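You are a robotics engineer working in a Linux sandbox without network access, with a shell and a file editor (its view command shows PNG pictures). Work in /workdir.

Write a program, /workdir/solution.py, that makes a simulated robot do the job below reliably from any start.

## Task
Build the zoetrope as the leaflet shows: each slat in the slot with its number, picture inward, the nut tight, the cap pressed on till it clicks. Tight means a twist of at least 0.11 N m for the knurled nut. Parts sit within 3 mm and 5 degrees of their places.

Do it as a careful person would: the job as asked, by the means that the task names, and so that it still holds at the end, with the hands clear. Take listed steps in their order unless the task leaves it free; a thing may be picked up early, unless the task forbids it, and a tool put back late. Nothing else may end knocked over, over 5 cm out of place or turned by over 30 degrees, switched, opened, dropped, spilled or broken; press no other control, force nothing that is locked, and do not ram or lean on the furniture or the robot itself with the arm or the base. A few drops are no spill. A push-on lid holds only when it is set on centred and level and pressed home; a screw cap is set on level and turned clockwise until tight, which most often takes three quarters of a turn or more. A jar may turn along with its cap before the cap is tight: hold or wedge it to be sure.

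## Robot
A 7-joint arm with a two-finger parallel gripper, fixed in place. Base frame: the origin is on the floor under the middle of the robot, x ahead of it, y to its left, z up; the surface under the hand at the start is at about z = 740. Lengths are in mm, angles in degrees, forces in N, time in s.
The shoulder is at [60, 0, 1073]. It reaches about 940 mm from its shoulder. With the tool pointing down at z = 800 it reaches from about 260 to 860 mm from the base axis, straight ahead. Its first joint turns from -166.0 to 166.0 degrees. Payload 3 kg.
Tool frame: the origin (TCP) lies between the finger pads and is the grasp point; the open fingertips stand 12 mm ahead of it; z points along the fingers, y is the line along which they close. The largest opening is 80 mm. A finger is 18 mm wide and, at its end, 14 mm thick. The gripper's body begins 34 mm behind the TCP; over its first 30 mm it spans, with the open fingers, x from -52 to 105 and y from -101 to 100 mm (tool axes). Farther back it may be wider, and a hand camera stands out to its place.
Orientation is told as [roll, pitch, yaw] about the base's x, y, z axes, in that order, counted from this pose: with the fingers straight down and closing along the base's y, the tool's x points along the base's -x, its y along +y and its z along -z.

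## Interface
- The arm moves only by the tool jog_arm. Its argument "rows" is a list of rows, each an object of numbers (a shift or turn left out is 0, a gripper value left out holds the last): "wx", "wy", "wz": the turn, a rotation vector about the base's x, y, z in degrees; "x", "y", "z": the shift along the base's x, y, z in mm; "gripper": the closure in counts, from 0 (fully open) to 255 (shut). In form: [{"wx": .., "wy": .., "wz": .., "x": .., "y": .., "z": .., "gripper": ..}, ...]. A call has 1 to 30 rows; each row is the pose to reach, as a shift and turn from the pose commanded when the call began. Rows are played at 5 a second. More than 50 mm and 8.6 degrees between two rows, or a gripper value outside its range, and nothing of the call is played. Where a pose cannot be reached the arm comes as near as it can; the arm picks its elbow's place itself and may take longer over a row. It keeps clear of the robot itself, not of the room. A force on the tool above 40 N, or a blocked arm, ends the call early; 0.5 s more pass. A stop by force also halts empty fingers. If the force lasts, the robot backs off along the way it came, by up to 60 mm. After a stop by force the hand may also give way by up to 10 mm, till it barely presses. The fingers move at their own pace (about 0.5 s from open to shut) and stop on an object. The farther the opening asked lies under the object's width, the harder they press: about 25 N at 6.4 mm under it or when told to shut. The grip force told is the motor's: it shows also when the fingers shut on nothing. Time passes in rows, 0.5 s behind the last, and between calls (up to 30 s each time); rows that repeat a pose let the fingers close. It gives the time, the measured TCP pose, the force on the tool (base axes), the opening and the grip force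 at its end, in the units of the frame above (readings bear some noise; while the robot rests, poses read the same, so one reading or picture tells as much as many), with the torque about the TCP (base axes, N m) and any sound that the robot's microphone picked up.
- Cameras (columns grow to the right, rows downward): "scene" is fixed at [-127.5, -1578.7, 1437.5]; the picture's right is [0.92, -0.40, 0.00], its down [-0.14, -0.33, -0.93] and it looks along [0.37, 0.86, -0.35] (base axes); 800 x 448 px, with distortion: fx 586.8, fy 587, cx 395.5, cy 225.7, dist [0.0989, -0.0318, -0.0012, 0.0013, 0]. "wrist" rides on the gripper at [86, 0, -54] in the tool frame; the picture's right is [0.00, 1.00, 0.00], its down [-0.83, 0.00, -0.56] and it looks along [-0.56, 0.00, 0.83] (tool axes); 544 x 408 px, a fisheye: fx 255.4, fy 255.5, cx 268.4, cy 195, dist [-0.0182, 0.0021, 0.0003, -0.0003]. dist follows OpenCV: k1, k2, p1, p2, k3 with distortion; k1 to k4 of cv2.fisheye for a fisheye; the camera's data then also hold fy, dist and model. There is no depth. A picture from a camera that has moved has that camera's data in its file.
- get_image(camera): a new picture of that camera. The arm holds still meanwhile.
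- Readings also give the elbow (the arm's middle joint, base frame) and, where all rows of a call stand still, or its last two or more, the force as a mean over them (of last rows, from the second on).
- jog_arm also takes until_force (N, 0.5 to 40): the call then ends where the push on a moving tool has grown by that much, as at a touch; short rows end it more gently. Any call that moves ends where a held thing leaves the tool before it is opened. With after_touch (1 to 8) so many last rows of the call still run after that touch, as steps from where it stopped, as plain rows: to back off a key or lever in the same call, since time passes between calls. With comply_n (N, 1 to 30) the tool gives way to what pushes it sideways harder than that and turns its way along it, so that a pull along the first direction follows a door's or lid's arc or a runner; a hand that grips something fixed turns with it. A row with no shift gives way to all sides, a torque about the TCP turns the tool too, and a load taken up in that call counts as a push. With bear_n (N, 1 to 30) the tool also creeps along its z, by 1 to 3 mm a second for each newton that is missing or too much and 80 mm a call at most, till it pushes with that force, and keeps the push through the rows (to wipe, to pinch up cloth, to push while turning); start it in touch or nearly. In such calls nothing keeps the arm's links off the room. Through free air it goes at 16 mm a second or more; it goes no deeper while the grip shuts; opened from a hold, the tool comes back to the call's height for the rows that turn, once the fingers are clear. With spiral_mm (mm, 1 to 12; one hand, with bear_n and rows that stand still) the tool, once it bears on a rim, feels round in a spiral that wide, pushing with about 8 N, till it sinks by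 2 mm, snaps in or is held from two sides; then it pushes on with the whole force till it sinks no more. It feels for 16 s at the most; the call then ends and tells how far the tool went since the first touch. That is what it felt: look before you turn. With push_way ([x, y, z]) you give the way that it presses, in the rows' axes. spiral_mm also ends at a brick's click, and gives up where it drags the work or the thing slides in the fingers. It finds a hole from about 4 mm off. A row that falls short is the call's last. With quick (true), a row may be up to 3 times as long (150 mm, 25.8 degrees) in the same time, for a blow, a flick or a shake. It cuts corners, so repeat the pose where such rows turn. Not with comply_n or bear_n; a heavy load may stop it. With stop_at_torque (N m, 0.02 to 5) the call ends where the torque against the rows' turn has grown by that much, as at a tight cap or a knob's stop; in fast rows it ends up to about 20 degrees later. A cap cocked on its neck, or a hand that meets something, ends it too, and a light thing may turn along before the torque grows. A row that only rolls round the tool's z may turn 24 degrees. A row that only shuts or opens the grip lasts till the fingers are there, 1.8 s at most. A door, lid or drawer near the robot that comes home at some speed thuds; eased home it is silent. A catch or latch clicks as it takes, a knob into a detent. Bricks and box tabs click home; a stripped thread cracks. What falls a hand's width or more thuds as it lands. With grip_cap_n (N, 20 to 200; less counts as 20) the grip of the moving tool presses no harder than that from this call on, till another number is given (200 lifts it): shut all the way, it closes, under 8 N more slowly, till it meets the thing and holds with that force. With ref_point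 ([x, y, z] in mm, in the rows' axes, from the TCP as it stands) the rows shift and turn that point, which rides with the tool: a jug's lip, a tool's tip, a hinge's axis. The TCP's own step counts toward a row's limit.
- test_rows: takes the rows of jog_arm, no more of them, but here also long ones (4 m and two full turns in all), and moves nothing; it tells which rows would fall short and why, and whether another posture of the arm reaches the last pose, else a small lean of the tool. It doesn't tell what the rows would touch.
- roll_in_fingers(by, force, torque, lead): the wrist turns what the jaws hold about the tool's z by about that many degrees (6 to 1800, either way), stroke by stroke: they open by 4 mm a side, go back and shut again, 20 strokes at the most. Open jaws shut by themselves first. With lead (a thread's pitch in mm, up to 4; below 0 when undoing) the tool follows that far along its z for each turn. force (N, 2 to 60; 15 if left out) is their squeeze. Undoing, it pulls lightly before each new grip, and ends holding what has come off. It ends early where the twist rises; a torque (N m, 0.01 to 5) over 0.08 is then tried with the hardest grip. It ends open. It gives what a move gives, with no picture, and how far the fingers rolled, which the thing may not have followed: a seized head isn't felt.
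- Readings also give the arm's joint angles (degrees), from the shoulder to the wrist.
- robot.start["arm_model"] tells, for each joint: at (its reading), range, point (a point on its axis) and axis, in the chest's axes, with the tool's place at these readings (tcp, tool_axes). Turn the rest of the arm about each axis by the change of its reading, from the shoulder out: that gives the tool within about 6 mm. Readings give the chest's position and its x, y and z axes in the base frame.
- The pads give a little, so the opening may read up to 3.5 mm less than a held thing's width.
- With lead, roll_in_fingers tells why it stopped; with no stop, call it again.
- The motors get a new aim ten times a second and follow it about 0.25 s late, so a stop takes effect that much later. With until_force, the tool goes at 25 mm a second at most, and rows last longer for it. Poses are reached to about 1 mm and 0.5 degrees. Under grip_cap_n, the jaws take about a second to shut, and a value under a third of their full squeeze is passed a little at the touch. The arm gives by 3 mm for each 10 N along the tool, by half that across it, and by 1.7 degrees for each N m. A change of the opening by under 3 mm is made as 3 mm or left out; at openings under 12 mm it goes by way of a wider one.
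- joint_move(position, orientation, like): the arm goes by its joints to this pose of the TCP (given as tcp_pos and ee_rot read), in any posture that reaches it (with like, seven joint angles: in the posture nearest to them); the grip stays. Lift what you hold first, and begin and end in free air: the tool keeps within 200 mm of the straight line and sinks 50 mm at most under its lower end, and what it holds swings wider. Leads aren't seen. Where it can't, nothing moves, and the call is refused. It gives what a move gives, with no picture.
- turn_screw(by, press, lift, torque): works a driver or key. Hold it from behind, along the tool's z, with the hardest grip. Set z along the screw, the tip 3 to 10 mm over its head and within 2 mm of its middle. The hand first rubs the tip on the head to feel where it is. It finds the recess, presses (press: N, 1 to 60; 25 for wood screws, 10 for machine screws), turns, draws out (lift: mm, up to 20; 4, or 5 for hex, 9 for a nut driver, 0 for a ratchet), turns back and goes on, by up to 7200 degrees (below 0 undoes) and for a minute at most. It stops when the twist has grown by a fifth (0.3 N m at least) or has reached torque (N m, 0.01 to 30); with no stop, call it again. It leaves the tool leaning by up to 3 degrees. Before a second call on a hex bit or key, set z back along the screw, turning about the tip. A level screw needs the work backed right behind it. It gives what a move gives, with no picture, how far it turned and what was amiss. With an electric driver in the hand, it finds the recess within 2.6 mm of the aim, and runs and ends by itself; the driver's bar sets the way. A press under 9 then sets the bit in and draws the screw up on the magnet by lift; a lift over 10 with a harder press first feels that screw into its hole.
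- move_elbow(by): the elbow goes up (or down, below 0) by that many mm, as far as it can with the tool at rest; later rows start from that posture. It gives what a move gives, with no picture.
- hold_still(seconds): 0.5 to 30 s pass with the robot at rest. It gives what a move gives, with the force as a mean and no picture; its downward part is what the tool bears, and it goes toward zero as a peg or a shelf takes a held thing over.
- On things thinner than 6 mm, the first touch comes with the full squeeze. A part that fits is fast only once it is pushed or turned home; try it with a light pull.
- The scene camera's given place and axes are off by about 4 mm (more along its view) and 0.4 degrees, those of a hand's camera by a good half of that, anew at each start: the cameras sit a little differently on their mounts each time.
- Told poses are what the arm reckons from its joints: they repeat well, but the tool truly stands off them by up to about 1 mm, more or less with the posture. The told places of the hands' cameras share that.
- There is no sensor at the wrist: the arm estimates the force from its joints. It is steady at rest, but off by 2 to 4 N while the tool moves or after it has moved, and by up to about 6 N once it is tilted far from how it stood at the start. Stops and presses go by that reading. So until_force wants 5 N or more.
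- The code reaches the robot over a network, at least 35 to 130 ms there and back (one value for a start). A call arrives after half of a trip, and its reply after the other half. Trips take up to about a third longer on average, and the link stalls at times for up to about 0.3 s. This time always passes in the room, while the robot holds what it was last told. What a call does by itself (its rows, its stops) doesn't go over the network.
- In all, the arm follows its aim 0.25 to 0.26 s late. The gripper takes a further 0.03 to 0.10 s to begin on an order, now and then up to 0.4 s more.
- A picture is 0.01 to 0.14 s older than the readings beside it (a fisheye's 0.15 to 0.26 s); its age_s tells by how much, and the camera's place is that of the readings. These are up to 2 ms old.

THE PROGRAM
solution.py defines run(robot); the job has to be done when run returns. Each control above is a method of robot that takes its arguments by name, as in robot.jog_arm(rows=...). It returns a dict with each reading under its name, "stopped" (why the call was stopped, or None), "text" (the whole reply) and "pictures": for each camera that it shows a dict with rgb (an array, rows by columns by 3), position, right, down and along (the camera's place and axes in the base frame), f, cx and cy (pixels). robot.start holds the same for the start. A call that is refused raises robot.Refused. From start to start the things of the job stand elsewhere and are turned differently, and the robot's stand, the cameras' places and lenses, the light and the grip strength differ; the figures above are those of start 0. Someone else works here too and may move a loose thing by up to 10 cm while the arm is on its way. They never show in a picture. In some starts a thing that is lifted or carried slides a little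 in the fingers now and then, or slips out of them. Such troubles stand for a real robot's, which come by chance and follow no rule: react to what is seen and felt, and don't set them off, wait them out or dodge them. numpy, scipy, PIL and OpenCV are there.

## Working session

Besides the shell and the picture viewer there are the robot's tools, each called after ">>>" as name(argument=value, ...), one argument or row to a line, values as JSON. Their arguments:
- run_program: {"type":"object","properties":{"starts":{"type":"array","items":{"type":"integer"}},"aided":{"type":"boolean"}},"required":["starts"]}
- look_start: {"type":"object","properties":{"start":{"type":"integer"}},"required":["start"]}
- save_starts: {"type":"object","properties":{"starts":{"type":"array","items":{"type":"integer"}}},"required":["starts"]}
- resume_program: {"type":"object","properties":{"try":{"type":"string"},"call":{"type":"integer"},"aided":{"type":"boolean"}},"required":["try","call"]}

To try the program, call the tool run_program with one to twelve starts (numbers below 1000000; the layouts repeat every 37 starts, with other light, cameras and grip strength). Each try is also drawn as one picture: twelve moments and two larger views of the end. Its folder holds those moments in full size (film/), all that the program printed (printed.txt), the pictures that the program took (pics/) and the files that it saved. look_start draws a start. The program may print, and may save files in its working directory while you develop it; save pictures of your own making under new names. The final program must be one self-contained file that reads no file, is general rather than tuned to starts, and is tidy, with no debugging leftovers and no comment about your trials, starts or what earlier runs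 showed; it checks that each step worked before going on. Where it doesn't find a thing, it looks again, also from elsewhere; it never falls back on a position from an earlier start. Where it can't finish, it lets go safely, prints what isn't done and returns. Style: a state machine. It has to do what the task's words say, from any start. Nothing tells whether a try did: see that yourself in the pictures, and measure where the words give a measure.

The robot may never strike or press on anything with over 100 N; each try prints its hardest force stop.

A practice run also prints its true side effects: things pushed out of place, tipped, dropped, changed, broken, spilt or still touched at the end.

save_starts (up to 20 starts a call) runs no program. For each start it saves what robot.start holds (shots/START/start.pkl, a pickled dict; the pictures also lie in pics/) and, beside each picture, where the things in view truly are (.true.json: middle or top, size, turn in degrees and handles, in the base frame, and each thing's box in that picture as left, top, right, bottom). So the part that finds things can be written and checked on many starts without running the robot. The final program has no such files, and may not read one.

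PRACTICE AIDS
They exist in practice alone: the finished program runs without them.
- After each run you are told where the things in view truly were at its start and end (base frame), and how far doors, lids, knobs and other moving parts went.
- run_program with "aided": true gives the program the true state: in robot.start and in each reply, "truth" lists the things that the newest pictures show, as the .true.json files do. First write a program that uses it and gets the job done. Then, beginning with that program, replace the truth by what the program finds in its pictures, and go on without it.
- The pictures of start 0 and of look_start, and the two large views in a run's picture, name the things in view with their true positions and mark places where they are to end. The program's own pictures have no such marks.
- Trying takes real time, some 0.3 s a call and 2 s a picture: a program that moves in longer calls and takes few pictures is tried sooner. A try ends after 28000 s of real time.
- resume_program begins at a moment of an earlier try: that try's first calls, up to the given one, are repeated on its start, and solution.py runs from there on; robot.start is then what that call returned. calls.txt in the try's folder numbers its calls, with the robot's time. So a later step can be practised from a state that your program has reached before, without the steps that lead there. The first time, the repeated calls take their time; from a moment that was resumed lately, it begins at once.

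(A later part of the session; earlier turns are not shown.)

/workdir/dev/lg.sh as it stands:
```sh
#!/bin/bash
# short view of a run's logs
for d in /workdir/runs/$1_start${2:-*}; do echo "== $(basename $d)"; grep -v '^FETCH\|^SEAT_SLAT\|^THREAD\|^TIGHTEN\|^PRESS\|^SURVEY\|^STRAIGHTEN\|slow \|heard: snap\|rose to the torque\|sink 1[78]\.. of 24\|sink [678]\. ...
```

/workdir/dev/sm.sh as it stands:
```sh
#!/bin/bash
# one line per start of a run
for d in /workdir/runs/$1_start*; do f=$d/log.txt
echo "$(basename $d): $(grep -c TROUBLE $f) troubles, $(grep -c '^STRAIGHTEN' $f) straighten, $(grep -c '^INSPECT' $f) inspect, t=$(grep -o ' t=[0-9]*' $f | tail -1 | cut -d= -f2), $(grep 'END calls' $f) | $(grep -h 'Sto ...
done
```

>>> run_program(
  starts=[200,201,202,203,204,205,206,207,208,209,210,211],
  aided=true,
)

```text
start 200: the program ran to its end; ended at 1352 s after 821 calls; force stops 1, the hardest at 40 N; side effects: none; picture: runs/064_start200/film.png
truly, at the start (base frame, mm): iron foot middle [524.0, -27.0, 809.0], turned 171.0 degrees; wooden column middle [458.0, 508.0, 758.0], turned 15.0 degrees; thrust bearing middle [462.0, 357.0, 745.0], turned 52.0 degrees; slotted drum disk middle [379.0, 183.0, 757.0], turned 79.0 degrees; nylon collar middle [642.0, -170.0, 744.0], turned 136.0 degrees; picture slat middle [570.0, -227.0, 794.0], turned -91.0 degrees; picture slat middle [556.0, 322.0, 794.0], turned -86.0 degrees; picture slat middle [569.0, -331.0, 794.0], turned -91.0 degrees; picture slat middle [563.0, 218.0, 794.0], turned -86.0 degrees; picture slat middle [571.0, 115.0, 794.0], turned -86.0 degrees; picture slat middle [567.0, -435.0, 794.0], turned -91.0 degrees; picture slat middle [552.0, 374.0, 794.0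], turned -86.0 degrees; picture slat middle [569.0, -279.0, 794.0], turned -91.0 degrees; picture slat middle [567.0, 166.0, 794.0], turned -86.0 degrees; picture slat middle [568.0, -383.0, 794.0], turned -91.0 degrees; picture slat middle [559.0, 270.0, 794.0], turned -86.0 degrees
truly, at the end (base frame, mm): iron foot middle [524.0, -26.0, 809.0], turned 170.0 degrees; slotted drum disk middle [524.0, -26.0, 825.0], turned 73.0 degrees; nylon collar middle [524.0, -26.0, 846.0], turned 13.0 degrees; picture slat middle [440.0, 0.0, 862.0], turned 73.0 degrees; picture slat middle [464.0, 38.0, 862.0], turned 43.0 degrees; picture slat middle [504.0, 60.0, 862.0], turned 13.0 degrees; picture slat middle [549.0, 58.0, 862.0], turned -17.0 degrees; picture slat middle [588.0, 33.0, 862.0], turned -47.0 degrees; picture slat middle [610.0, -6.0, 862.0], turned -77.0 degrees; picture slat middle [608.0, -52.0, 862.0], turned -107.0 degrees; picture slat middle [584.0, -90.0, 862.0], turned -137.0 degrees; picture slat middle [543.0, -112.0, 862.0], turned -167.0 degrees; picture slat middle [498.0, -110.0, 862.0], turned 163.0 degrees; picture slat middle [459.0, -86.0, 862.0], turned 133.0 degrees; picture slat middle [438.0, -46.0, 862.0], turned 103.0 degrees; rim hoop middle [524.0, -26.0, 907.0], turned 131.0 degrees

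start 201: the program ran to its end; ended at 1180 s after 759 calls; force stops 0; side effects: none; picture: runs/064_start201/film.png
truly, at the start (base frame, mm): iron foot middle [375.0, -71.0, 809.0], turned -120.0 degrees; wooden column middle [601.0, 341.0, 758.0], turned -117.0 degrees; thrust bearing middle [425.0, 327.0, 745.0], turned 10.0 degrees; slotted drum disk middle [374.0, 167.0, 757.0], turned 176.0 degrees; nylon collar middle [772.0, -437.0, 744.0], turned 106.0 degrees; picture slat middle [563.0, -315.0, 794.0], turned -91.0 degrees; picture slat middle [596.0, 211.0, 794.0], turned -90.0 degrees; picture slat middle [561.0, -419.0, 794.0], turned -91.0 degrees; picture slat middle [596.0, 107.0, 794.0], turned -90.0 degrees; picture slat middle [596.0, 3.0, 794.0], turned -90.0 degrees; picture slat middle [559.0, -523.0, 794.0], turned -91.0 degrees; picture slat middle [596.0, 263.0, 794.0], turned -90.0 degrees; picture slat middle [562.0, -367.0, 794.0], turned -91.0 degrees; picture slat middle [596.0, 55.0, 794.0], turned -90.0 degrees; picture slat middle [560.0, -471.0, 794.0], turned -91.0 degrees; picture slat middle [596.0, 159.0, 794.0], turned -90.0 degrees
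truly, at the end (base frame, mm): iron foot middle [375.0, -71.0, 809.0], turned -126.0 degrees; slotted drum disk middle [375.0, -71.0, 825.0], turned -49.0 degrees; nylon collar middle [375.0, -71.0, 846.0], turned -32.0 degrees; picture slat middle [441.0, -13.0, 862.0], turned -49.0 degrees; picture slat middle [461.0, -54.0, 862.0], turned -79.0 degrees; picture slat middle [459.0, -99.0, 862.0], turned -109.0 degrees; picture slat middle [433.0, -137.0, 862.0], turned -139.0 degrees; picture slat middle [309.0, -129.0, 862.0], turned 131.0 degrees; picture slat middle [289.0, -88.0, 862.0], turned 101.0 degrees; picture slat middle [292.0, -43.0, 862.0], turned 71.0 degrees; picture slat middle [317.0, -5.0, 862.0], turned 41.0 degrees; picture slat middle [358.0, 16.0, 862.0], turned 11.0 degrees; picture slat middle [404.0, 13.0, 862.0], turned -19.0 degrees; rim hoop middle [375.0, -70.0, 907.0], turned -143.0 degrees; knurled nut middle [375.0, -71.0, 859.0], turned -35.0 degrees; spindle cap middle [375.0, -71.0, 877.0], turned 149.0 degrees

start 202: the program ran to its end; ended at 1086 s after 668 calls; force stops 0; side effects: none; picture: runs/064_start202/film.png
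truly, at the start (base frame, mm): iron foot middle [477.0, -155.0, 809.0], turned -97.0 degrees; wooden column middle [592.0, 331.0, 758.0], turned -25.0 degrees; thrust bearing middle [290.0, 334.0, 745.0], turned -180.0 degrees; slotted drum disk middle [384.0, 96.0, 757.0], turned -89.0 degrees; nylon collar middle [447.0, -604.0, 744.0], turned 31.0 degrees; picture slat middle [563.0, -342.0, 794.0], turned -89.0 degrees; picture slat middle [552.0, 188.0, 794.0], turned -80.0 degrees; picture slat middle [565.0, -446.0, 794.0], turned -89.0 degrees; picture slat middle [569.0, 86.0, 794.0], turned -80.0 degrees; picture slat middle [587.0, -17.0, 794.0], turned -80.0 degrees; picture slat middle [566.0, -550.0, 794.0], turned -89.0 degrees; picture slat middle [543.0, 239.0, 794.0], turned -80.0 degrees; picture slat middle [564.0, -394.0, 794.0], turned -89.0 degrees; picture slat middle [578.0, 34.0, 794.0], turned -80.0 degrees; picture slat middle [565.0, -498.0, 794.0], turned -89.0 degrees; picture slat middle [561.0, 137.0, 794.0], turned -80.0 degrees
truly, at the end (base frame, mm): iron foot middle [477.0, -154.0, 809.0], turned -99.0 degrees; slotted drum disk middle [477.0, -154.0, 825.0], turned -92.0 degrees; nylon collar middle [477.0, -154.0, 846.0], turned 30.0 degrees; picture slat middle [565.0, -157.0, 862.0], turned -91.0 degrees; picture slat middle [552.0, -200.0, 862.0], turned -122.0 degrees; picture slat middle [519.0, -231.0, 862.0], turned -151.0 degrees; picture slat middle [475.0, -242.0, 862.0], turned 178.0 degrees; picture slat middle [400.0, -196.0, 862.0], turned 118.0 degrees; picture slat middle [389.0, -151.0, 862.0], turned 88.0 degrees; picture slat middle [402.0, -108.0, 862.0], turned 58.0 degrees; picture slat middle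 [436.0, -76.0, 862.0], turned 28.0 degrees; picture slat middle [480.0, -66.0, 862.0], turned -2.0 degrees; picture slat middle [523.0, -79.0, 862.0], turned -32.0 degrees; picture slat middle [555.0, -112.0, 862.0], turned -62.0 degrees; rim hoop middle [477.0, -154.0, 907.0], turned -18.0 degrees; knurled nut middle [477.0, -154.0, 859.0], turned -98.0 degrees

start 203: the program ran to its end; ended at 1176 s after 719 calls; force stops 0; side effects: none; picture: runs/064_start203/film.png
truly, at the start (base frame, mm): iron foot middle [406.0, 477.0, 809.0], turned -58.0 degrees; wooden column middle [-37.0, 676.0, 758.0], turned 179.0 degrees; thrust bearing middle [271.0, 767.0, 745.0], turned -1.0 degrees; slotted drum disk middle [109.0, 568.0, 757.0], turned 54.0 degrees; nylon collar middle [656.0, -6.0, 744.0], turned -130.0 degrees; picture slat middle [614.0, 346.0, 794.0], turned -37.0 degrees; picture slat middle [173.0, 750.0, 794.0], turned -48.0 degrees; picture slat middle [697.0, 283.0, 794.0], turned -37.0 degrees; picture slat middle [242.0, 673.0, 794.0], turned -48.0 degrees; picture slat middle [312.0, 595.0, 794.0], turned -48.0 degrees; picture slat middle [780.0, 221.0, 794.0], turned -37.0 degrees; picture slat middle [138.0, 789.0, 794.0], turned -48.0 degrees; picture slat middle [656.0, 315.0, 794.0], turned -37.0 degrees; picture slat middle [277.0, 634.0, 794.0], turned -48.0 degrees; picture slat middle [739.0, 252.0, 794.0], turned -37.0 degrees; picture slat middle [208.0, 712.0, 794.0], turned -48.0 degrees
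truly, at the end (base frame, mm): iron foot middle [406.0, 476.0, 809.0], turned -61.0 degrees; wooden column middle [406.0, 476.0, 780.0], turned -64.0 degrees; slotted drum disk middle [406.0, 476.0, 825.0], turned -2.0 degrees; nylon collar middle [406.0, 476.0, 846.0], turned -88.0 degrees; picture slat middle [410.0, 564.0, 862.0], turned -3.0 degrees; picture slat middle [453.0, 550.0, 862.0], turned -33.0 degrees; picture slat middle [484.0, 517.0, 862.0], turned -62.0 degrees; picture slat middle [494.0, 472.0, 862.0], turned -92.0 degrees; picture slat middle [481.0, 428.0, 862.0], turned -122.0 degrees; picture slat middle [447.0, 398.0, 862.0], turned -152.0 degrees; picture slat middle [403.0, 388.0, 862.0], turned 178.0 degrees; picture slat middle [359.0, 401.0, 862.0], turned 148.0 degrees; picture slat middle [328.0, 435.0, 862.0], turned 118.0 degrees; picture slat middle [318.0, 479.0, 862.0], turned 88.0 degrees; picture slat middle [332.0, 523.0, 862.0], turned 57.0 degrees; picture slat middle [365.0, 554.0, 862.0], turned 27.0 degrees

start 204: the program ran to its end; ended at 1214 s after 756 calls; force stops 0; side effects: none; picture: runs/064_start204/film.png
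truly, at the start (base frame, mm): iron foot middle [392.0, 350.0, 809.0], turned -91.0 degrees; wooden column middle [106.0, 775.0, 758.0], turned -149.0 degrees; thrust bearing middle [18.0, 645.0, 745.0], turned 140.0 degrees; slotted drum disk middle [205.0, 564.0, 757.0], turned 78.0 degrees; picture slat middle [600.0, 380.0, 794.0], turned -50.0 degrees; picture slat middle [236.0, 805.0, 794.0], turned -39.0 degrees; picture slat middle [668.0, 301.0, 794.0], turned -50.0 degrees; picture slat middle [317.0, 739.0, 794.0], turned -39.0 degrees; picture slat middle [397.0, 673.0, 794.0], turned -39.0 degrees; picture slat middle [735.0, 222.0, 794.0], turned -50.0 degrees; picture slat middle [196.0, 838.0, 794.0], turned -39.0 degrees; picture slat middle [634.0, 341.0, 794.0], turned -50.0 degrees; picture slat middle [357.0, 706.0, 794.0], turned -39.0 degrees; picture slat middle [701.0, 261.0, 794.0], turned -50.0 degrees; picture slat middle [276.0, 772.0, 794.0], turned -39.0 degrees; picture slat middle [567.0, 420.0, 794.0], turned -50.0 degrees
truly, at the end (base frame, mm): iron foot middle [392.0, 350.0, 809.0], turned -91.0 degrees; slotted drum disk middle [392.0, 350.0, 825.0], turned 92.0 degrees; nylon collar middle [392.0, 349.0, 846.0], turned -97.0 degrees; picture slat middle [304.0, 346.0, 862.0], turned 92.0 degrees; picture slat middle [314.0, 390.0, 862.0], turned 62.0 degrees; picture slat middle [345.0, 424.0, 862.0], turned 32.0 degrees; picture slat middle [389.0, 437.0, 862.0], turned 2.0 degrees; picture slat middle [433.0, 428.0, 862.0], turned -28.0 degrees; picture slat middle [467.0, 397.0, 862.0], turned -58.0 degrees; picture slat middle [480.0, 353.0, 862.0], turned -88.0 degrees; picture slat middle [470.0, 308.0, 862.0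], turned -118.0 degrees; picture slat middle [396.0, 261.0, 862.0], turned -178.0 degrees; picture slat middle [352.0, 271.0, 862.0], turned 152.0 degrees; picture slat middle [318.0, 302.0, 862.0], turned 123.0 degrees; rim hoop middle [393.0, 349.0, 907.0], turned 105.0 degrees; knurled nut middle [392.0, 350.0, 859.0], turned 123.0 degrees

start 205: the program ran to its end; ended at 1443 s after 873 calls; force stops 0; side effects: none; picture: runs/064_start205/film.png
truly, at the start (base frame, mm): iron foot middle [414.0, 378.0, 809.0], turned 142.0 degrees; wooden column middle [105.0, 702.0, 758.0], turned 101.0 degrees; thrust bearing middle [283.0, 426.0, 745.0], turned 90.0 degrees; slotted drum disk middle [202.0, 568.0, 757.0], turned -41.0 degrees; nylon collar middle [656.0, 136.0, 744.0], turned 153.0 degrees; picture slat middle [627.0, 405.0, 794.0], turned -54.0 degrees; picture slat middle [325.0, 711.0, 794.0], turned -53.0 degrees; picture slat middle [689.0, 321.0, 794.0], turned -54.0 degrees; picture slat middle [389.0, 628.0, 794.0], turned -53.0 degrees; picture slat middle [452.0, 546.0, 794.0], turned -53.0 degrees; picture slat middle [750.0, 237.0, 794.0], turned -54.0 degrees; picture slat middle [294.0, 752.0, 794.0], turned -53.0 degrees; picture slat middle [658.0, 363.0, 794.0], turned -54.0 degrees; picture slat middle [420.0, 587.0, 794.0], turned -53.0 degrees; picture slat middle [719.0, 279.0, 794.0], turned -54.0 degrees; picture slat middle [357.0, 669.0, 794.0], turned -53.0 degrees
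truly, at the end (base frame, mm): iron foot middle [413.0, 377.0, 809.0], turned 139.0 degrees; slotted drum disk middle [413.0, 377.0, 825.0], turned -104.0 degrees; nylon collar middle [413.0, 377.0, 846.0], turned 64.0 degrees; picture slat middle [499.0, 357.0, 862.0], turned -104.0 degrees; picture slat middle [477.0, 317.0, 862.0], turned -134.0 degrees; picture slat middle [438.0, 293.0, 862.0], turned -164.0 degrees; picture slat middle [393.0, 292.0, 862.0], turned 166.0 degrees; picture slat middle [353.0, 314.0, 862.0], turned 136.0 degrees; picture slat middle [329.0, 353.0, 862.0], turned 106.0 degrees; picture slat middle [328.0, 398.0, 862.0], turned 76.0 degrees; picture slat middle [349.0, 438.0, 862.0], turned 46.0 degrees; picture slat middle [389.0, 462.0, 862.0], turned 17.0 degrees; picture slat middle [434.0, 463.0, 862.0], turned -14.0 degrees; picture slat middle [474.0, 441.0, 862.0], turned -44.0 degrees; picture slat middle [498.0, 402.0, 862.0], turned -74.0 degrees; rim hoop middle [413.0, 377.0, 907.0], turned 60.0 degrees

start 206: the program ran to its end; ended at 1180 s after 735 calls; force stops 0; side effects: none; picture: runs/064_start206/film.png
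truly, at the start (base frame, mm): iron foot middle [268.0, -390.0, 809.0], turned -129.0 degrees; wooden column middle [497.0, 29.0, 758.0], turned 10.0 degrees; thrust bearing middle [538.0, -62.0, 745.0], turned -61.0 degrees; slotted drum disk middle [429.0, -206.0, 757.0], turned 43.0 degrees; nylon collar middle [287.0, -541.0, 744.0], turned 130.0 degrees; picture slat middle [134.0, -627.0, 794.0], turned -136.0 degrees; picture slat middle [643.0, -220.0, 794.0], turned -135.0 degrees; picture slat middle [59.0, -700.0, 794.0], turned -136.0 degrees; picture slat middle [569.0, -293.0, 794.0], turned -135.0 degrees; picture slat middle [495.0, -367.0, 794.0], turned -135.0 degrees; picture slat middle [-15.0, -772.0, 794.0], turned -136.0 degrees; picture slat middle [680.0, -184.0, 794.0], turned -135.0 degrees; picture slat middle [96.0, -663.0, 794.0], turned -136.0 degrees; picture slat middle [532.0, -330.0, 794.0], turned -135.0 degrees; picture slat middle [22.0, -736.0, 794.0], turned -136.0 degrees; picture slat middle [606.0, -257.0, 794.0], turned -135.0 degrees
truly, at the end (base frame, mm): iron foot middle [268.0, -390.0, 809.0], turned -130.0 degrees; wooden column middle [268.0, -390.0, 780.0], turned 98.0 degrees; slotted drum disk middle [268.0, -390.0, 825.0], turned 43.0 degrees; nylon collar middle [267.0, -390.0, 846.0], turned 157.0 degrees; picture slat middle [207.0, -325.0, 862.0], turned 43.0 degrees; picture slat middle [248.0, -304.0, 862.0], turned 13.0 degrees; picture slat middle [294.0, -305.0, 862.0], turned -17.0 degrees; picture slat middle [357.0, -417.0, 828.0], turned -107.0 degrees; picture slat middle [495.0, -367.0, 794.0], turned -135.0 degrees; picture slat middle [-15.0, -772.0, 794.0], turned -136.0 degrees;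 picture slat middle [680.0, -184.0, 794.0], turned -135.0 degrees; picture slat middle [96.0, -663.0, 794.0], turned -136.0 degrees; picture slat middle [530.0, -329.0, 794.0], turned -135.0 degrees; picture slat middle [22.0, -736.0, 794.0], turned -136.0 degrees; picture slat middle [606.0, -257.0, 794.0], turned -135.0 degrees; picture slat middle [171.0, -591.0, 794.0], turned -136.0 degrees

start 207: the program ran to its end; ended at 1212 s after 783 calls; force stops 2, the hardest at 44 N; side effects: none; picture: runs/064_start207/film.png
truly, at the start (base frame, mm): iron foot middle [363.0, 430.0, 809.0], turned -61.0 degrees; wooden column middle [-21.0, 698.0, 758.0], turned 14.0 degrees; thrust bearing middle [43.0, 809.0, 745.0], turned 101.0 degrees; slotted drum disk middle [141.0, 537.0, 757.0], turned -40.0 degrees; picture slat middle [571.0, 371.0, 794.0], turned -50.0 degrees; picture slat middle [209.0, 758.0, 794.0], turned -47.0 degrees; picture slat middle [638.0, 292.0, 794.0], turned -50.0 degrees; picture slat middle [280.0, 682.0, 794.0], turned -47.0 degrees; picture slat middle [351.0, 606.0, 794.0], turned -47.0 degrees; picture slat middle [706.0, 212.0, 794.0], turned -50.0 degrees; picture slat middle [174.0, 797.0, 794.0], turned -47.0 degrees; picture slat middle [605.0, 332.0, 794.0], turned -50.0 degrees; picture slat middle [315.0, 644.0, 794.0], turned -47.0 degrees; picture slat middle [672.0, 252.0, 794.0], turned -50.0 degrees; picture slat middle [245.0, 720.0, 794.0], turned -47.0 degrees; picture slat middle [537.0, 411.0, 794.0], turned -50.0 degrees
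truly, at the end (base frame, mm): iron foot middle [364.0, 430.0, 809.0], turned -60.0 degrees; slotted drum disk middle [364.0, 430.0, 825.0], turned -46.0 degrees; nylon collar middle [364.0, 430.0, 846.0], turned -140.0 degrees; picture slat middle [427.0, 490.0, 862.0], turned -46.0 degrees; picture slat middle [449.0, 450.0, 862.0], turned -76.0 degrees; picture slat middle [448.0, 405.0, 862.0], turned -106.0 degrees; picture slat middle [425.0, 366.0, 862.0], turned -136.0 degrees; picture slat middle [384.0, 345.0, 862.0], turned -166.0 degrees; picture slat middle [339.0, 345.0, 862.0], turned 164.0 degrees; picture slat middle [300.0, 369.0, 862.0], turned 134.0 degrees; picture slat middle [278.0, 409.0, 862.0], turned 103.0 degrees; picture slat middle [279.0, 454.0, 862.0], turned 73.0 degrees; picture slat middle [303.0, 494.0, 862.0], turned 44.0 degrees; picture slat middle [344.0, 515.0, 862.0], turned 14.0 degrees; picture slat middle [389.0, 514.0, 862.0], turned -16.0 degrees; rim hoop middle [364.0, 429.0, 907.0], turned 51.0 degrees

start 208: the program ran to its end; ended at 1119 s after 718 calls; force stops 0; side effects: none; picture: runs/064_start208/film.png
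truly, at the start (base frame, mm): iron foot middle [493.0, -27.0, 809.0], turned -172.0 degrees; wooden column middle [558.0, 406.0, 758.0], turned -156.0 degrees; thrust bearing middle [498.0, 507.0, 745.0], turned 20.0 degrees; slotted drum disk middle [436.0, 214.0, 757.0], turned -93.0 degrees; nylon collar middle [324.0, -272.0, 744.0], turned 73.0 degrees; picture slat middle [650.0, -225.0, 794.0], turned -89.0 degrees; picture slat middle [656.0, 365.0, 794.0], turned -88.0 degrees; picture slat middle [652.0, -329.0, 794.0], turned -89.0 degrees; picture slat middle [659.0, 261.0, 794.0], turned -88.0 degrees; picture slat middle [662.0, 157.0, 794.0], turned -88.0 degrees; picture slat middle [655.0, -433.0, 794.0], turned -89.0 degrees; picture slat middle [654.0, 417.0, 794.0], turned -88.0 degrees; picture slat middle [651.0, -277.0, 794.0], turned -89.0 degrees; picture slat middle [660.0, 209.0, 794.0], turned -88.0 degrees; picture slat middle [653.0, -381.0, 794.0], turned -89.0 degrees; picture slat middle [657.0, 313.0, 794.0], turned -88.0 degrees
truly, at the end (base frame, mm): iron foot middle [493.0, -27.0, 809.0], turned -175.0 degrees; slotted drum disk middle [493.0, -26.0, 825.0], turned -94.0 degrees; nylon collar middle [493.0, -27.0, 846.0], turned 69.0 degrees; picture slat middle [581.0, -32.0, 862.0], turned -94.0 degrees; picture slat middle [566.0, -75.0, 862.0], turned -124.0 degrees; picture slat middle [532.0, -105.0, 862.0], turned -154.0 degrees; picture slat middle [444.0, -100.0, 862.0], turned 146.0 degrees; picture slat middle [414.0, -65.0, 862.0], turned 116.0 degrees; picture slat middle [405.0, -21.0, 862.0], turned 86.0 degrees; picture slat middle [419.0, 23.0, 862.0], turned 57.0 degrees; picture slat middle [454.0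, 53.0, 862.0], turned 26.0 degrees; picture slat middle [498.0, 61.0, 862.0], turned -3.0 degrees; picture slat middle [541.0, 47.0, 862.0], turned -34.0 degrees; picture slat middle [571.0, 13.0, 862.0], turned -64.0 degrees; rim hoop middle [493.0, -27.0, 907.0], turned 72.0 degrees; knurled nut middle [493.0, -27.0, 859.0], turned -78.0 degrees

start 209: the program ran to its end; ended at 440 s after 258 calls; force stops 0; side effects: none; picture: runs/064_start209/film.png
truly, at the start (base frame, mm): iron foot middle [644.0, -103.0, 809.0], turned 83.0 degrees; wooden column middle [869.0, 351.0, 758.0], turned 1.0 degrees; thrust bearing middle [608.0, 298.0, 745.0], turned 89.0 degrees; slotted drum disk middle [544.0, 139.0, 757.0], turned 7.0 degrees; nylon collar middle [621.0, -550.0, 744.0], turned -57.0 degrees; picture slat middle [739.0, -276.0, 794.0], turned -89.0 degrees; picture slat middle [723.0, 227.0, 794.0], turned -86.0 degrees; picture slat middle [740.0, -380.0, 794.0], turned -89.0 degrees; picture slat middle [729.0, 123.0, 794.0], turned -86.0 degrees; picture slat middle [736.0, 19.0, 794.0], turned -86.0 degrees; picture slat middle [741.0, -484.0, 794.0], turned -89.0 degrees; picture slat middle [720.0, 279.0, 794.0], turned -86.0 degrees; picture slat middle [740.0, -328.0, 794.0], turned -89.0 degrees; picture slat middle [733.0, 71.0, 794.0], turned -86.0 degrees; picture slat middle [741.0, -432.0, 794.0], turned -89.0 degrees; picture slat middle [726.0, 175.0, 794.0], turned -86.0 degrees
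truly, at the end (base frame, mm): iron foot middle [644.0, -103.0, 809.0], turned 83.0 degrees; slotted drum disk middle [644.0, -103.0, 825.0], turned -45.0 degrees; nylon collar middle [644.0, -103.0, 846.0], turned -102.0 degrees; picture slat middle [718.0, -276.0, 794.0], turned -91.0 degrees; picture slat middle [723.0, 227.0, 794.0], turned -86.0 degrees; picture slat middle [717.0, -380.0, 794.0], turned -90.0 degrees; picture slat middle [729.0, 123.0, 794.0], turned -86.0 degrees; picture slat middle [736.0, 19.0, 794.0], turned -86.0 degrees; picture slat middle [713.0, -484.0, 794.0], turned -91.0 degrees; picture slat middle [720.0, 279.0, 794.0], turned -86.0 degrees; picture slat middle [715.0, -328.0, 794.0], turned -91.0 degrees; picture slat middle [733.0, 71.0, 794.0], turned -86.0 degrees; picture slat middle [713.0, -432.0, 794.0], turned -91.0 degrees; picture slat middle [726.0, 175.0, 794.0], turned -86.0 degrees; picture slat middle [715.0, -224.0, 794.0], turned -91.0 degrees; rim hoop middle [584.0, -361.0, 747.0], turned 83.0 degrees

start 210: the program ran to its end; ended at 475 s after 327 calls; force stops 0; side effects: none; picture: runs/064_start210/film.png
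truly, at the start (base frame, mm): iron foot middle [271.0, 264.0, 809.0], turned 26.0 degrees; wooden column middle [-59.0, 651.0, 758.0], turned -131.0 degrees; thrust bearing middle [80.0, 669.0, 745.0], turned 165.0 degrees; slotted drum disk middle [176.0, 498.0, 757.0], turned 133.0 degrees; nylon collar middle [552.0, 22.0, 744.0], turned -52.0 degrees; picture slat middle [510.0, 403.0, 794.0], turned -50.0 degrees; picture slat middle [201.0, 703.0, 794.0], turned -39.0 degrees; picture slat middle [577.0, 324.0, 794.0], turned -50.0 degrees; picture slat middle [281.0, 637.0, 794.0], turned -39.0 degrees; picture slat middle [362.0, 572.0, 794.0], turned -39.0 degrees; picture slat middle [644.0, 244.0, 794.0], turned -50.0 degrees; picture slat middle [160.0, 736.0, 794.0], turned -39.0 degrees; picture slat middle [543.0, 364.0, 794.0], turned -50.0 degrees; picture slat middle [321.0, 605.0, 794.0], turned -39.0 degrees; picture slat middle [610.0, 284.0, 794.0], turned -50.0 degrees; picture slat middle [241.0, 670.0, 794.0], turned -39.0 degrees
truly, at the end (base frame, mm): iron foot middle [271.0, 264.0, 809.0], turned 26.0 degrees; slotted drum disk middle [271.0, 264.0, 825.0], turned 75.0 degrees; nylon collar middle [271.0, 264.0, 846.0], turned 9.0 degrees; picture slat middle [510.0, 403.0, 794.0], turned -50.0 degrees; picture slat middle [201.0, 703.0, 794.0], turned -39.0 degrees; picture slat middle [577.0, 324.0, 794.0], turned -50.0 degrees; picture slat middle [281.0, 637.0, 794.0], turned -39.0 degrees; picture slat middle [362.0, 572.0, 794.0], turned -39.0 degrees; picture slat middle [644.0, 244.0, 794.0], turned -50.0 degrees; picture slat middle [160.0, 736.0, 794.0], turned -39.0 degrees; picture slat middle [543.0, 364.0, 794.0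], turned -50.0 degrees; picture slat middle [321.0, 605.0, 794.0], turned -39.0 degrees; picture slat middle [610.0, 284.0, 794.0], turned -50.0 degrees; picture slat middle [241.0, 670.0, 794.0], turned -39.0 degrees; picture slat middle [476.0, 443.0, 794.0], turned -50.0 degrees; rim hoop middle [466.0, 153.0, 747.0], turned -45.0 degrees

start 211: the program ran to its end; ended at 1120 s after 669 calls; force stops 0; side effects: none; picture: runs/064_start211/film.png
truly, at the start (base frame, mm): iron foot middle [388.0, 279.0, 809.0], turned -177.0 degrees; wooden column middle [79.0, 555.0, 758.0], turned -131.0 degrees; slotted drum disk middle [187.0, 428.0, 757.0], turned 35.0 degrees; nylon collar middle [648.0, 153.0, 744.0], turned 33.0 degrees; picture slat middle [679.0, 231.0, 794.0], turned -39.0 degrees; picture slat middle [245.0, 640.0, 794.0], turned -47.0 degrees; picture slat middle [760.0, 165.0, 794.0], turned -39.0 degrees; picture slat middle [316.0, 563.0, 794.0], turned -47.0 degrees; picture slat middle [387.0, 487.0, 794.0], turned -47.0 degrees; picture slat middle [840.0, 99.0, 794.0], turned -39.0 degrees; picture slat middle [210.0, 678.0, 794.0], turned -47.0 degrees; picture slat middle [720.0, 198.0, 794.0], turned -39.0 degrees; picture slat middle [351.0, 525.0, 794.0], turned -47.0 degrees; picture slat middle [800.0, 132.0, 794.0], turned -39.0 degrees; picture slat middle [281.0, 601.0, 794.0], turned -47.0 degrees; picture slat middle [639.0, 264.0, 794.0], turned -39.0 degrees
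truly, at the end (base frame, mm): iron foot middle [388.0, 279.0, 809.0], turned -179.0 degrees; slotted drum disk middle [388.0, 279.0, 825.0], turned 28.0 degrees; nylon collar middle [388.0, 279.0, 846.0], turned 61.0 degrees; picture slat middle [347.0, 357.0, 862.0], turned 28.0 degrees; picture slat middle [391.0, 366.0, 862.0], turned -2.0 degrees; picture slat middle [434.0, 353.0, 862.0], turned -32.0 degrees; picture slat middle [465.0, 320.0, 862.0], turned -62.0 degrees; picture slat middle [476.0, 276.0, 862.0], turned -92.0 degrees; picture slat middle [463.0, 232.0, 862.0], turned -122.0 degrees; picture slat middle [385.0, 191.0, 862.0], turned 178.0 degrees; picture slat middle [341.0, 204.0, 862.0], turned 148.0 degrees; picture slat middle [310.0, 237.0, 862.0], turned 118.0 degrees; picture slat middle [300.0, 282.0, 862.0], turned 88.0 degrees; picture slat middle [313.0, 325.0, 862.0], turned 58.0 degrees; rim hoop middle [388.0, 279.0, 907.0], turned 36.0 degrees; knurled nut middle [388.0, 279.0, 859.0], turned 57.0 degrees
```

```bash
cd /workdir; dev/sm.sh 064; for s in 206 209 210; do dev/lg.sh 064 $s 200 | tail -50; done
```

```text
064_start200: 1 troubles, 5 straighten, 1 inspect, t=1340, END calls 821 done 19 |  |    hoop [ 0.5  0.1 -0.2] tilt 0.4 share 0.96 | maxlean 0.9
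064_start201: 1 troubles, 3 straighten, 1 inspect, t=1170, END calls 759 done 19 |  |    hoop [-0.9  0.3  0.3] tilt 0.3 share 0.82 | maxlean 0.5
064_start202: 0 troubles, 5 straighten, 1 inspect, t=1075, END calls 668 done 19 |  |    hoop [-0.6  0.3 -0.2] tilt 0.1 share 0.98 | maxlean 1.
064_start203: 4 troubles, 2 straighten, 1 inspect, t=1164, END calls 719 done 19 |  |    hoop [ 0.3 -0.3 -0.1] tilt 0.2 share 0.94 | maxlean 1.
064_start204: 0 troubles, 5 straighten, 1 inspect, t=1203, END calls 756 done 19 |  |    hoop [ 0.5 -0.7 -0.1] tilt 0.1 share 0.94 | maxlean 0.8
064_start205: 7 troubles, 2 straighten, 1 inspect, t=1426, END calls 873 done 19 |  |    hoop [-0.7 -0.7  0.1] tilt 0.1 share 0.90 | maxlean 0.8
064_start206: 25 troubles, 0 straighten, 0 inspect, t=1176, END calls 735 done 9 | Stopped, as the fingers shut to 0.0 mm instead of 5.0 mm. Not done: slat 4, slat 5, slat 6, slat 7, slat 8, slat 9, slat 10, slat 11, slat 12, hoop |  | maxlean 0.8
064_start207: 3 troubles, 6 straighten, 1 inspect, t=1195, END calls 783 done 19 |  |    hoop [-0.4 -1.   0.2] tilt 0.4 share 0.88 | maxlean 1.
064_start208: 0 troubles, 3 straighten, 1 inspect, t=1109, END calls 718 done 19 |  |    hoop [-0.1 -0.5  0. ] tilt 0.2 share 0.87 | maxlean 1.
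064_start209: 4 troubles, 0 straighten, 0 inspect, t=426, END calls 258 done 4 | Stopped, as there is no way to take hold of the nut. Not done: nut, cap, slat 1, slat 2, slat 3, slat 4, slat 5, slat 6, slat 7, slat 8, slat 9, slat  |  | maxlean 
064_start210: 27 troubles, 0 straighten, 0 inspect, t=475, END calls 327 done 4 | Stopped, as a move ended early: out of reach. Not done: nut, cap, slat 1, slat 2, slat 3, slat 4, slat 5, slat 6, slat 7, slat 8, slat 9, slat 10, sla |  | maxlean 
064_start211: 0 troubles, 3 straighten, 1 inspect, t=1108, END calls 669 done 19 |  |    hoop [ 0.4 -0.8  0.8] tilt 0.3 share 0.79 | maxlean 0.8
== 064_start206
   ! 335 jog_arm t=613 [568.2, -292.9, 1014.0] 0.0 stopped in row 6: the held thing left the tool [] -1.0 
  TROUBLE a move ended early: stopped in row 6: the held thing left the tool
SEARCH slat 4 t=618 p=50 c=338
   hunt p54 0.88 0.88 0.15 0.11 0.05 0.00 -0.51 [ 639. -388.  741.] tilt 90 true tilt 90 err [ 0.  1. -1.]
   hunt p59 0.92 0.91 0.91 0.91 [ 640. -388.  741.] tilt 90 true tilt 90 err [ 1.  1. -1.]
   confirm 0.92 [ 640. -388.  741.] tilt 90 true tilt 90 err [ 1.  1. -1.]
   FOUND slat 4 None [ 640. -388.  742.] tilt 90 true tilt 90 err [ 1.  1. -0.]
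SET_DOWN slat 4 t=696 p=60 c=384
   down at [ 632. -429.  756.] tool tilt 22 thing tilt 90
  TROUBLE the slat 4 is not where it was
SEARCH slat 4 t=710 p=60 c=392
   hunt p64 0.93 0.93 0.93 0.93 0.15 0.06 0.03 [ 610. -429.  741.] tilt 90 true tilt 90 err [ 1.  1. -1.]
   hunt p69 0.78 0.78 0.78 0.77 [ 610. -429.  741.] tilt 90 true tilt 90 err [ 1.  1. -1.]
   confirm 0.78 [ 610. -429.  741.] tilt 90 true tilt 90 err [ 1.  1. -1.]
   FOUND slat 4 None [ 610. -429.  742.] tilt 90 true tilt 90 err [ 1.  1. -0.]
   sink -5.3 of 5.5 [ 352.6 -415.2  822. ] [1.1, 0.7, 0.0]
  TROUBLE the fingers shut to 0.0 mm instead of 5.0 mm
GIVE_UP slat 4 t=1176 p=96 c=733
Stopped, as the fingers shut to 0.0 mm instead of 5.0 mm. Not done: slat 4, slat 5, slat 6, slat 7, slat 8, slat 9, slat 10, slat 11, slat 12, hoop
END calls 735 done 9
   leans [0.6 0.1 0.8] p 74
== 064_start209
  TROUBLE the column is not where it was
SEARCH column t=146 p=25 c=103
SHIFT_RACK nut t=199 p=32 c=140
  TROUBLE the nut is not where it was
SEARCH nut t=244 p=34 c=161
   hunt p38 0.82 0.51 -0.00 -0.09 [ 937. -392.  746.] tilt 5
   hunt p43 0.80 0.54 0.52 0.51 [ 937. -391.  746.] tilt 5
   confirm 0.87 [ 936. -391.  747.] tilt 0
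   FOUND nut None [ 936. -391.  747.] tilt 0
SHIFT_RACK nut t=295 p=43 c=191
SET_DOWN cap t=331 p=44 c=201
   down at [ 584. -363.  756.] tool tilt 0 thing tilt 0
SHIFT_RACK nut t=426 p=50 c=256
DRAG nut t=426 p=50 c=256
  TROUBLE there is no way to take hold of the nut
POSTPONE nut t=426 p=50 c=256
  TROUBLE there is no way to take hold of the nut
GIVE_UP nut t=426 p=50 c=256
Stopped, as there is no way to take hold of the nut. Not done: nut, cap, slat 1, slat 2, slat 3, slat 4, slat 5, slat 6, slat 7, slat 8, slat 9, slat 10, slat 11, slat 12, hoop
END calls 258 done 4
   ! 266 jog_arm t=399 [270.6, 263.7, 870.9] 79.9  [] 1.5 reach
  TROUBLE a move ended early: out of reach
   ! 269 jog_arm t=403 [270.6, 263.7, 870.9] 79.9  [] 1.5 reach
   ! 270 jog_arm t=404 [270.6, 263.7, 870.9] 79.9  [] 1.4 reach
  TROUBLE a move ended early: out of reach
   ! 273 jog_arm t=408 [270.6, 263.7, 870.9] 79.9  [] 1.5 reach
   ! 274 jog_arm t=409 [270.6, 263.7, 870.9] 79.9  [] 1.5 reach
  TROUBLE a move ended early: out of reach
   ! 277 jog_arm t=413 [270.6, 263.7, 870.9] 79.9  [] 1.5 reach
   ! 278 jog_arm t=414 [270.6, 263.7, 870.9] 79.9  [] 1.5 reach
  TROUBLE a move ended early: out of reach
   ! 281 jog_arm t=418 [270.6, 263.7, 870.9] 79.9  [] 1.4 reach
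   ! 282 jog_arm t=419 [270.6, 263.7, 870.9] 79.9  [] 1.4 reach
  TROUBLE a move ended early: out of reach
   ! 285 jog_arm t=423 [270.6, 263.7, 870.9] 79.9  [] 1.4 reach
   ! 286 jog_arm t=424 [270.6, 263.7, 870.9] 79.9  [] 1.4 reach
  TROUBLE a move ended early: out of reach
   ! 289 jog_arm t=428 [270.6, 263.7, 870.9] 79.9  [] 1.5 reach
   ! 290 jog_arm t=429 [270.6, 263.7, 870.9] 79.9  [] 1.4 reach
  TROUBLE a move ended early: out of reach
   ! 293 jog_arm t=433 [270.6, 263.7, 870.9] 79.9  [] 1.5 reach
   ! 294 jog_arm t=434 [270.6, 263.7, 870.9] 79.9  [] 1.4 reach
  TROUBLE a move ended early: out of reach
   ! 297 jog_arm t=438 [270.6, 263.7, 870.9] 79.9  [] 1.5 reach
   ! 298 jog_arm t=439 [270.6, 263.7, 870.9] 79.9  [] 1.5 reach
  TROUBLE a move ended early: out of reach
   ! 301 jog_arm t=443 [270.6, 263.7, 870.9] 79.9  [] 1.4 reach
   ! 302 jog_arm t=444 [270.6, 263.7, 870.9] 79.9  [] 1.4 reach
  TROUBLE a move ended early: out of reach
   ! 305 jog_arm t=448 [270.6, 263.7, 870.9] 79.9  [] 1.4 reach
   ! 306 jog_arm t=449 [270.6, 263.7, 870.9] 79.9  [] 1.3 reach
  TROUBLE a move ended early: out of reach
   ! 309 jog_arm t=453 [270.6, 263.7, 870.9] 79.9  [] 1.4 reach
   ! 310 jog_arm t=454 [270.6, 263.7, 870.9] 79.9  [] 1.4 reach
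  TROUBLE a move ended early: out of reach
   ! 313 jog_arm t=458 [270.6, 263.7, 870.9] 79.9  [] 1.4 reach
   ! 314 jog_arm t=459 [270.6, 263.7, 870.9] 79.9  [] 1.4 reach
  TROUBLE a move ended early: out of reach
   ! 317 jog_arm t=463 [270.6, 263.7, 870.9] 79.9  [] 1.3 reach
   ! 318 jog_arm t=464 [270.6, 263.7, 870.9] 79.9  [] 1.3 reach
  TROUBLE a move ended early: out of reach
   ! 321 jog_arm t=468 [270.6, 263.7, 870.9] 79.9  [] 1.3 reach
   ! 322 jog_arm t=469 [270.6, 263.7, 870.9] 79.9  [] 1.3 reach
  TROUBLE a move ended early: out of reach
   ! 325 jog_arm t=473 [270.6, 263.7, 870.9] 79.9  [] 1.4 reach
  TROUBLE a move ended early: out of reach
GIVE_UP nut t=473 p=36 c=325
   ! 327 jog_arm t=475 [270.6, 263.7, 870.9] 79.9  [] 1.4 reach
Stopped, as a move ended early: out of reach. Not done: nut, cap, slat 1, slat 2, slat 3, slat 4, slat 5, slat 6, slat 7, slat 8, slat 9, slat 10, slat 11, slat 12, hoop
END calls 327 done 4
```

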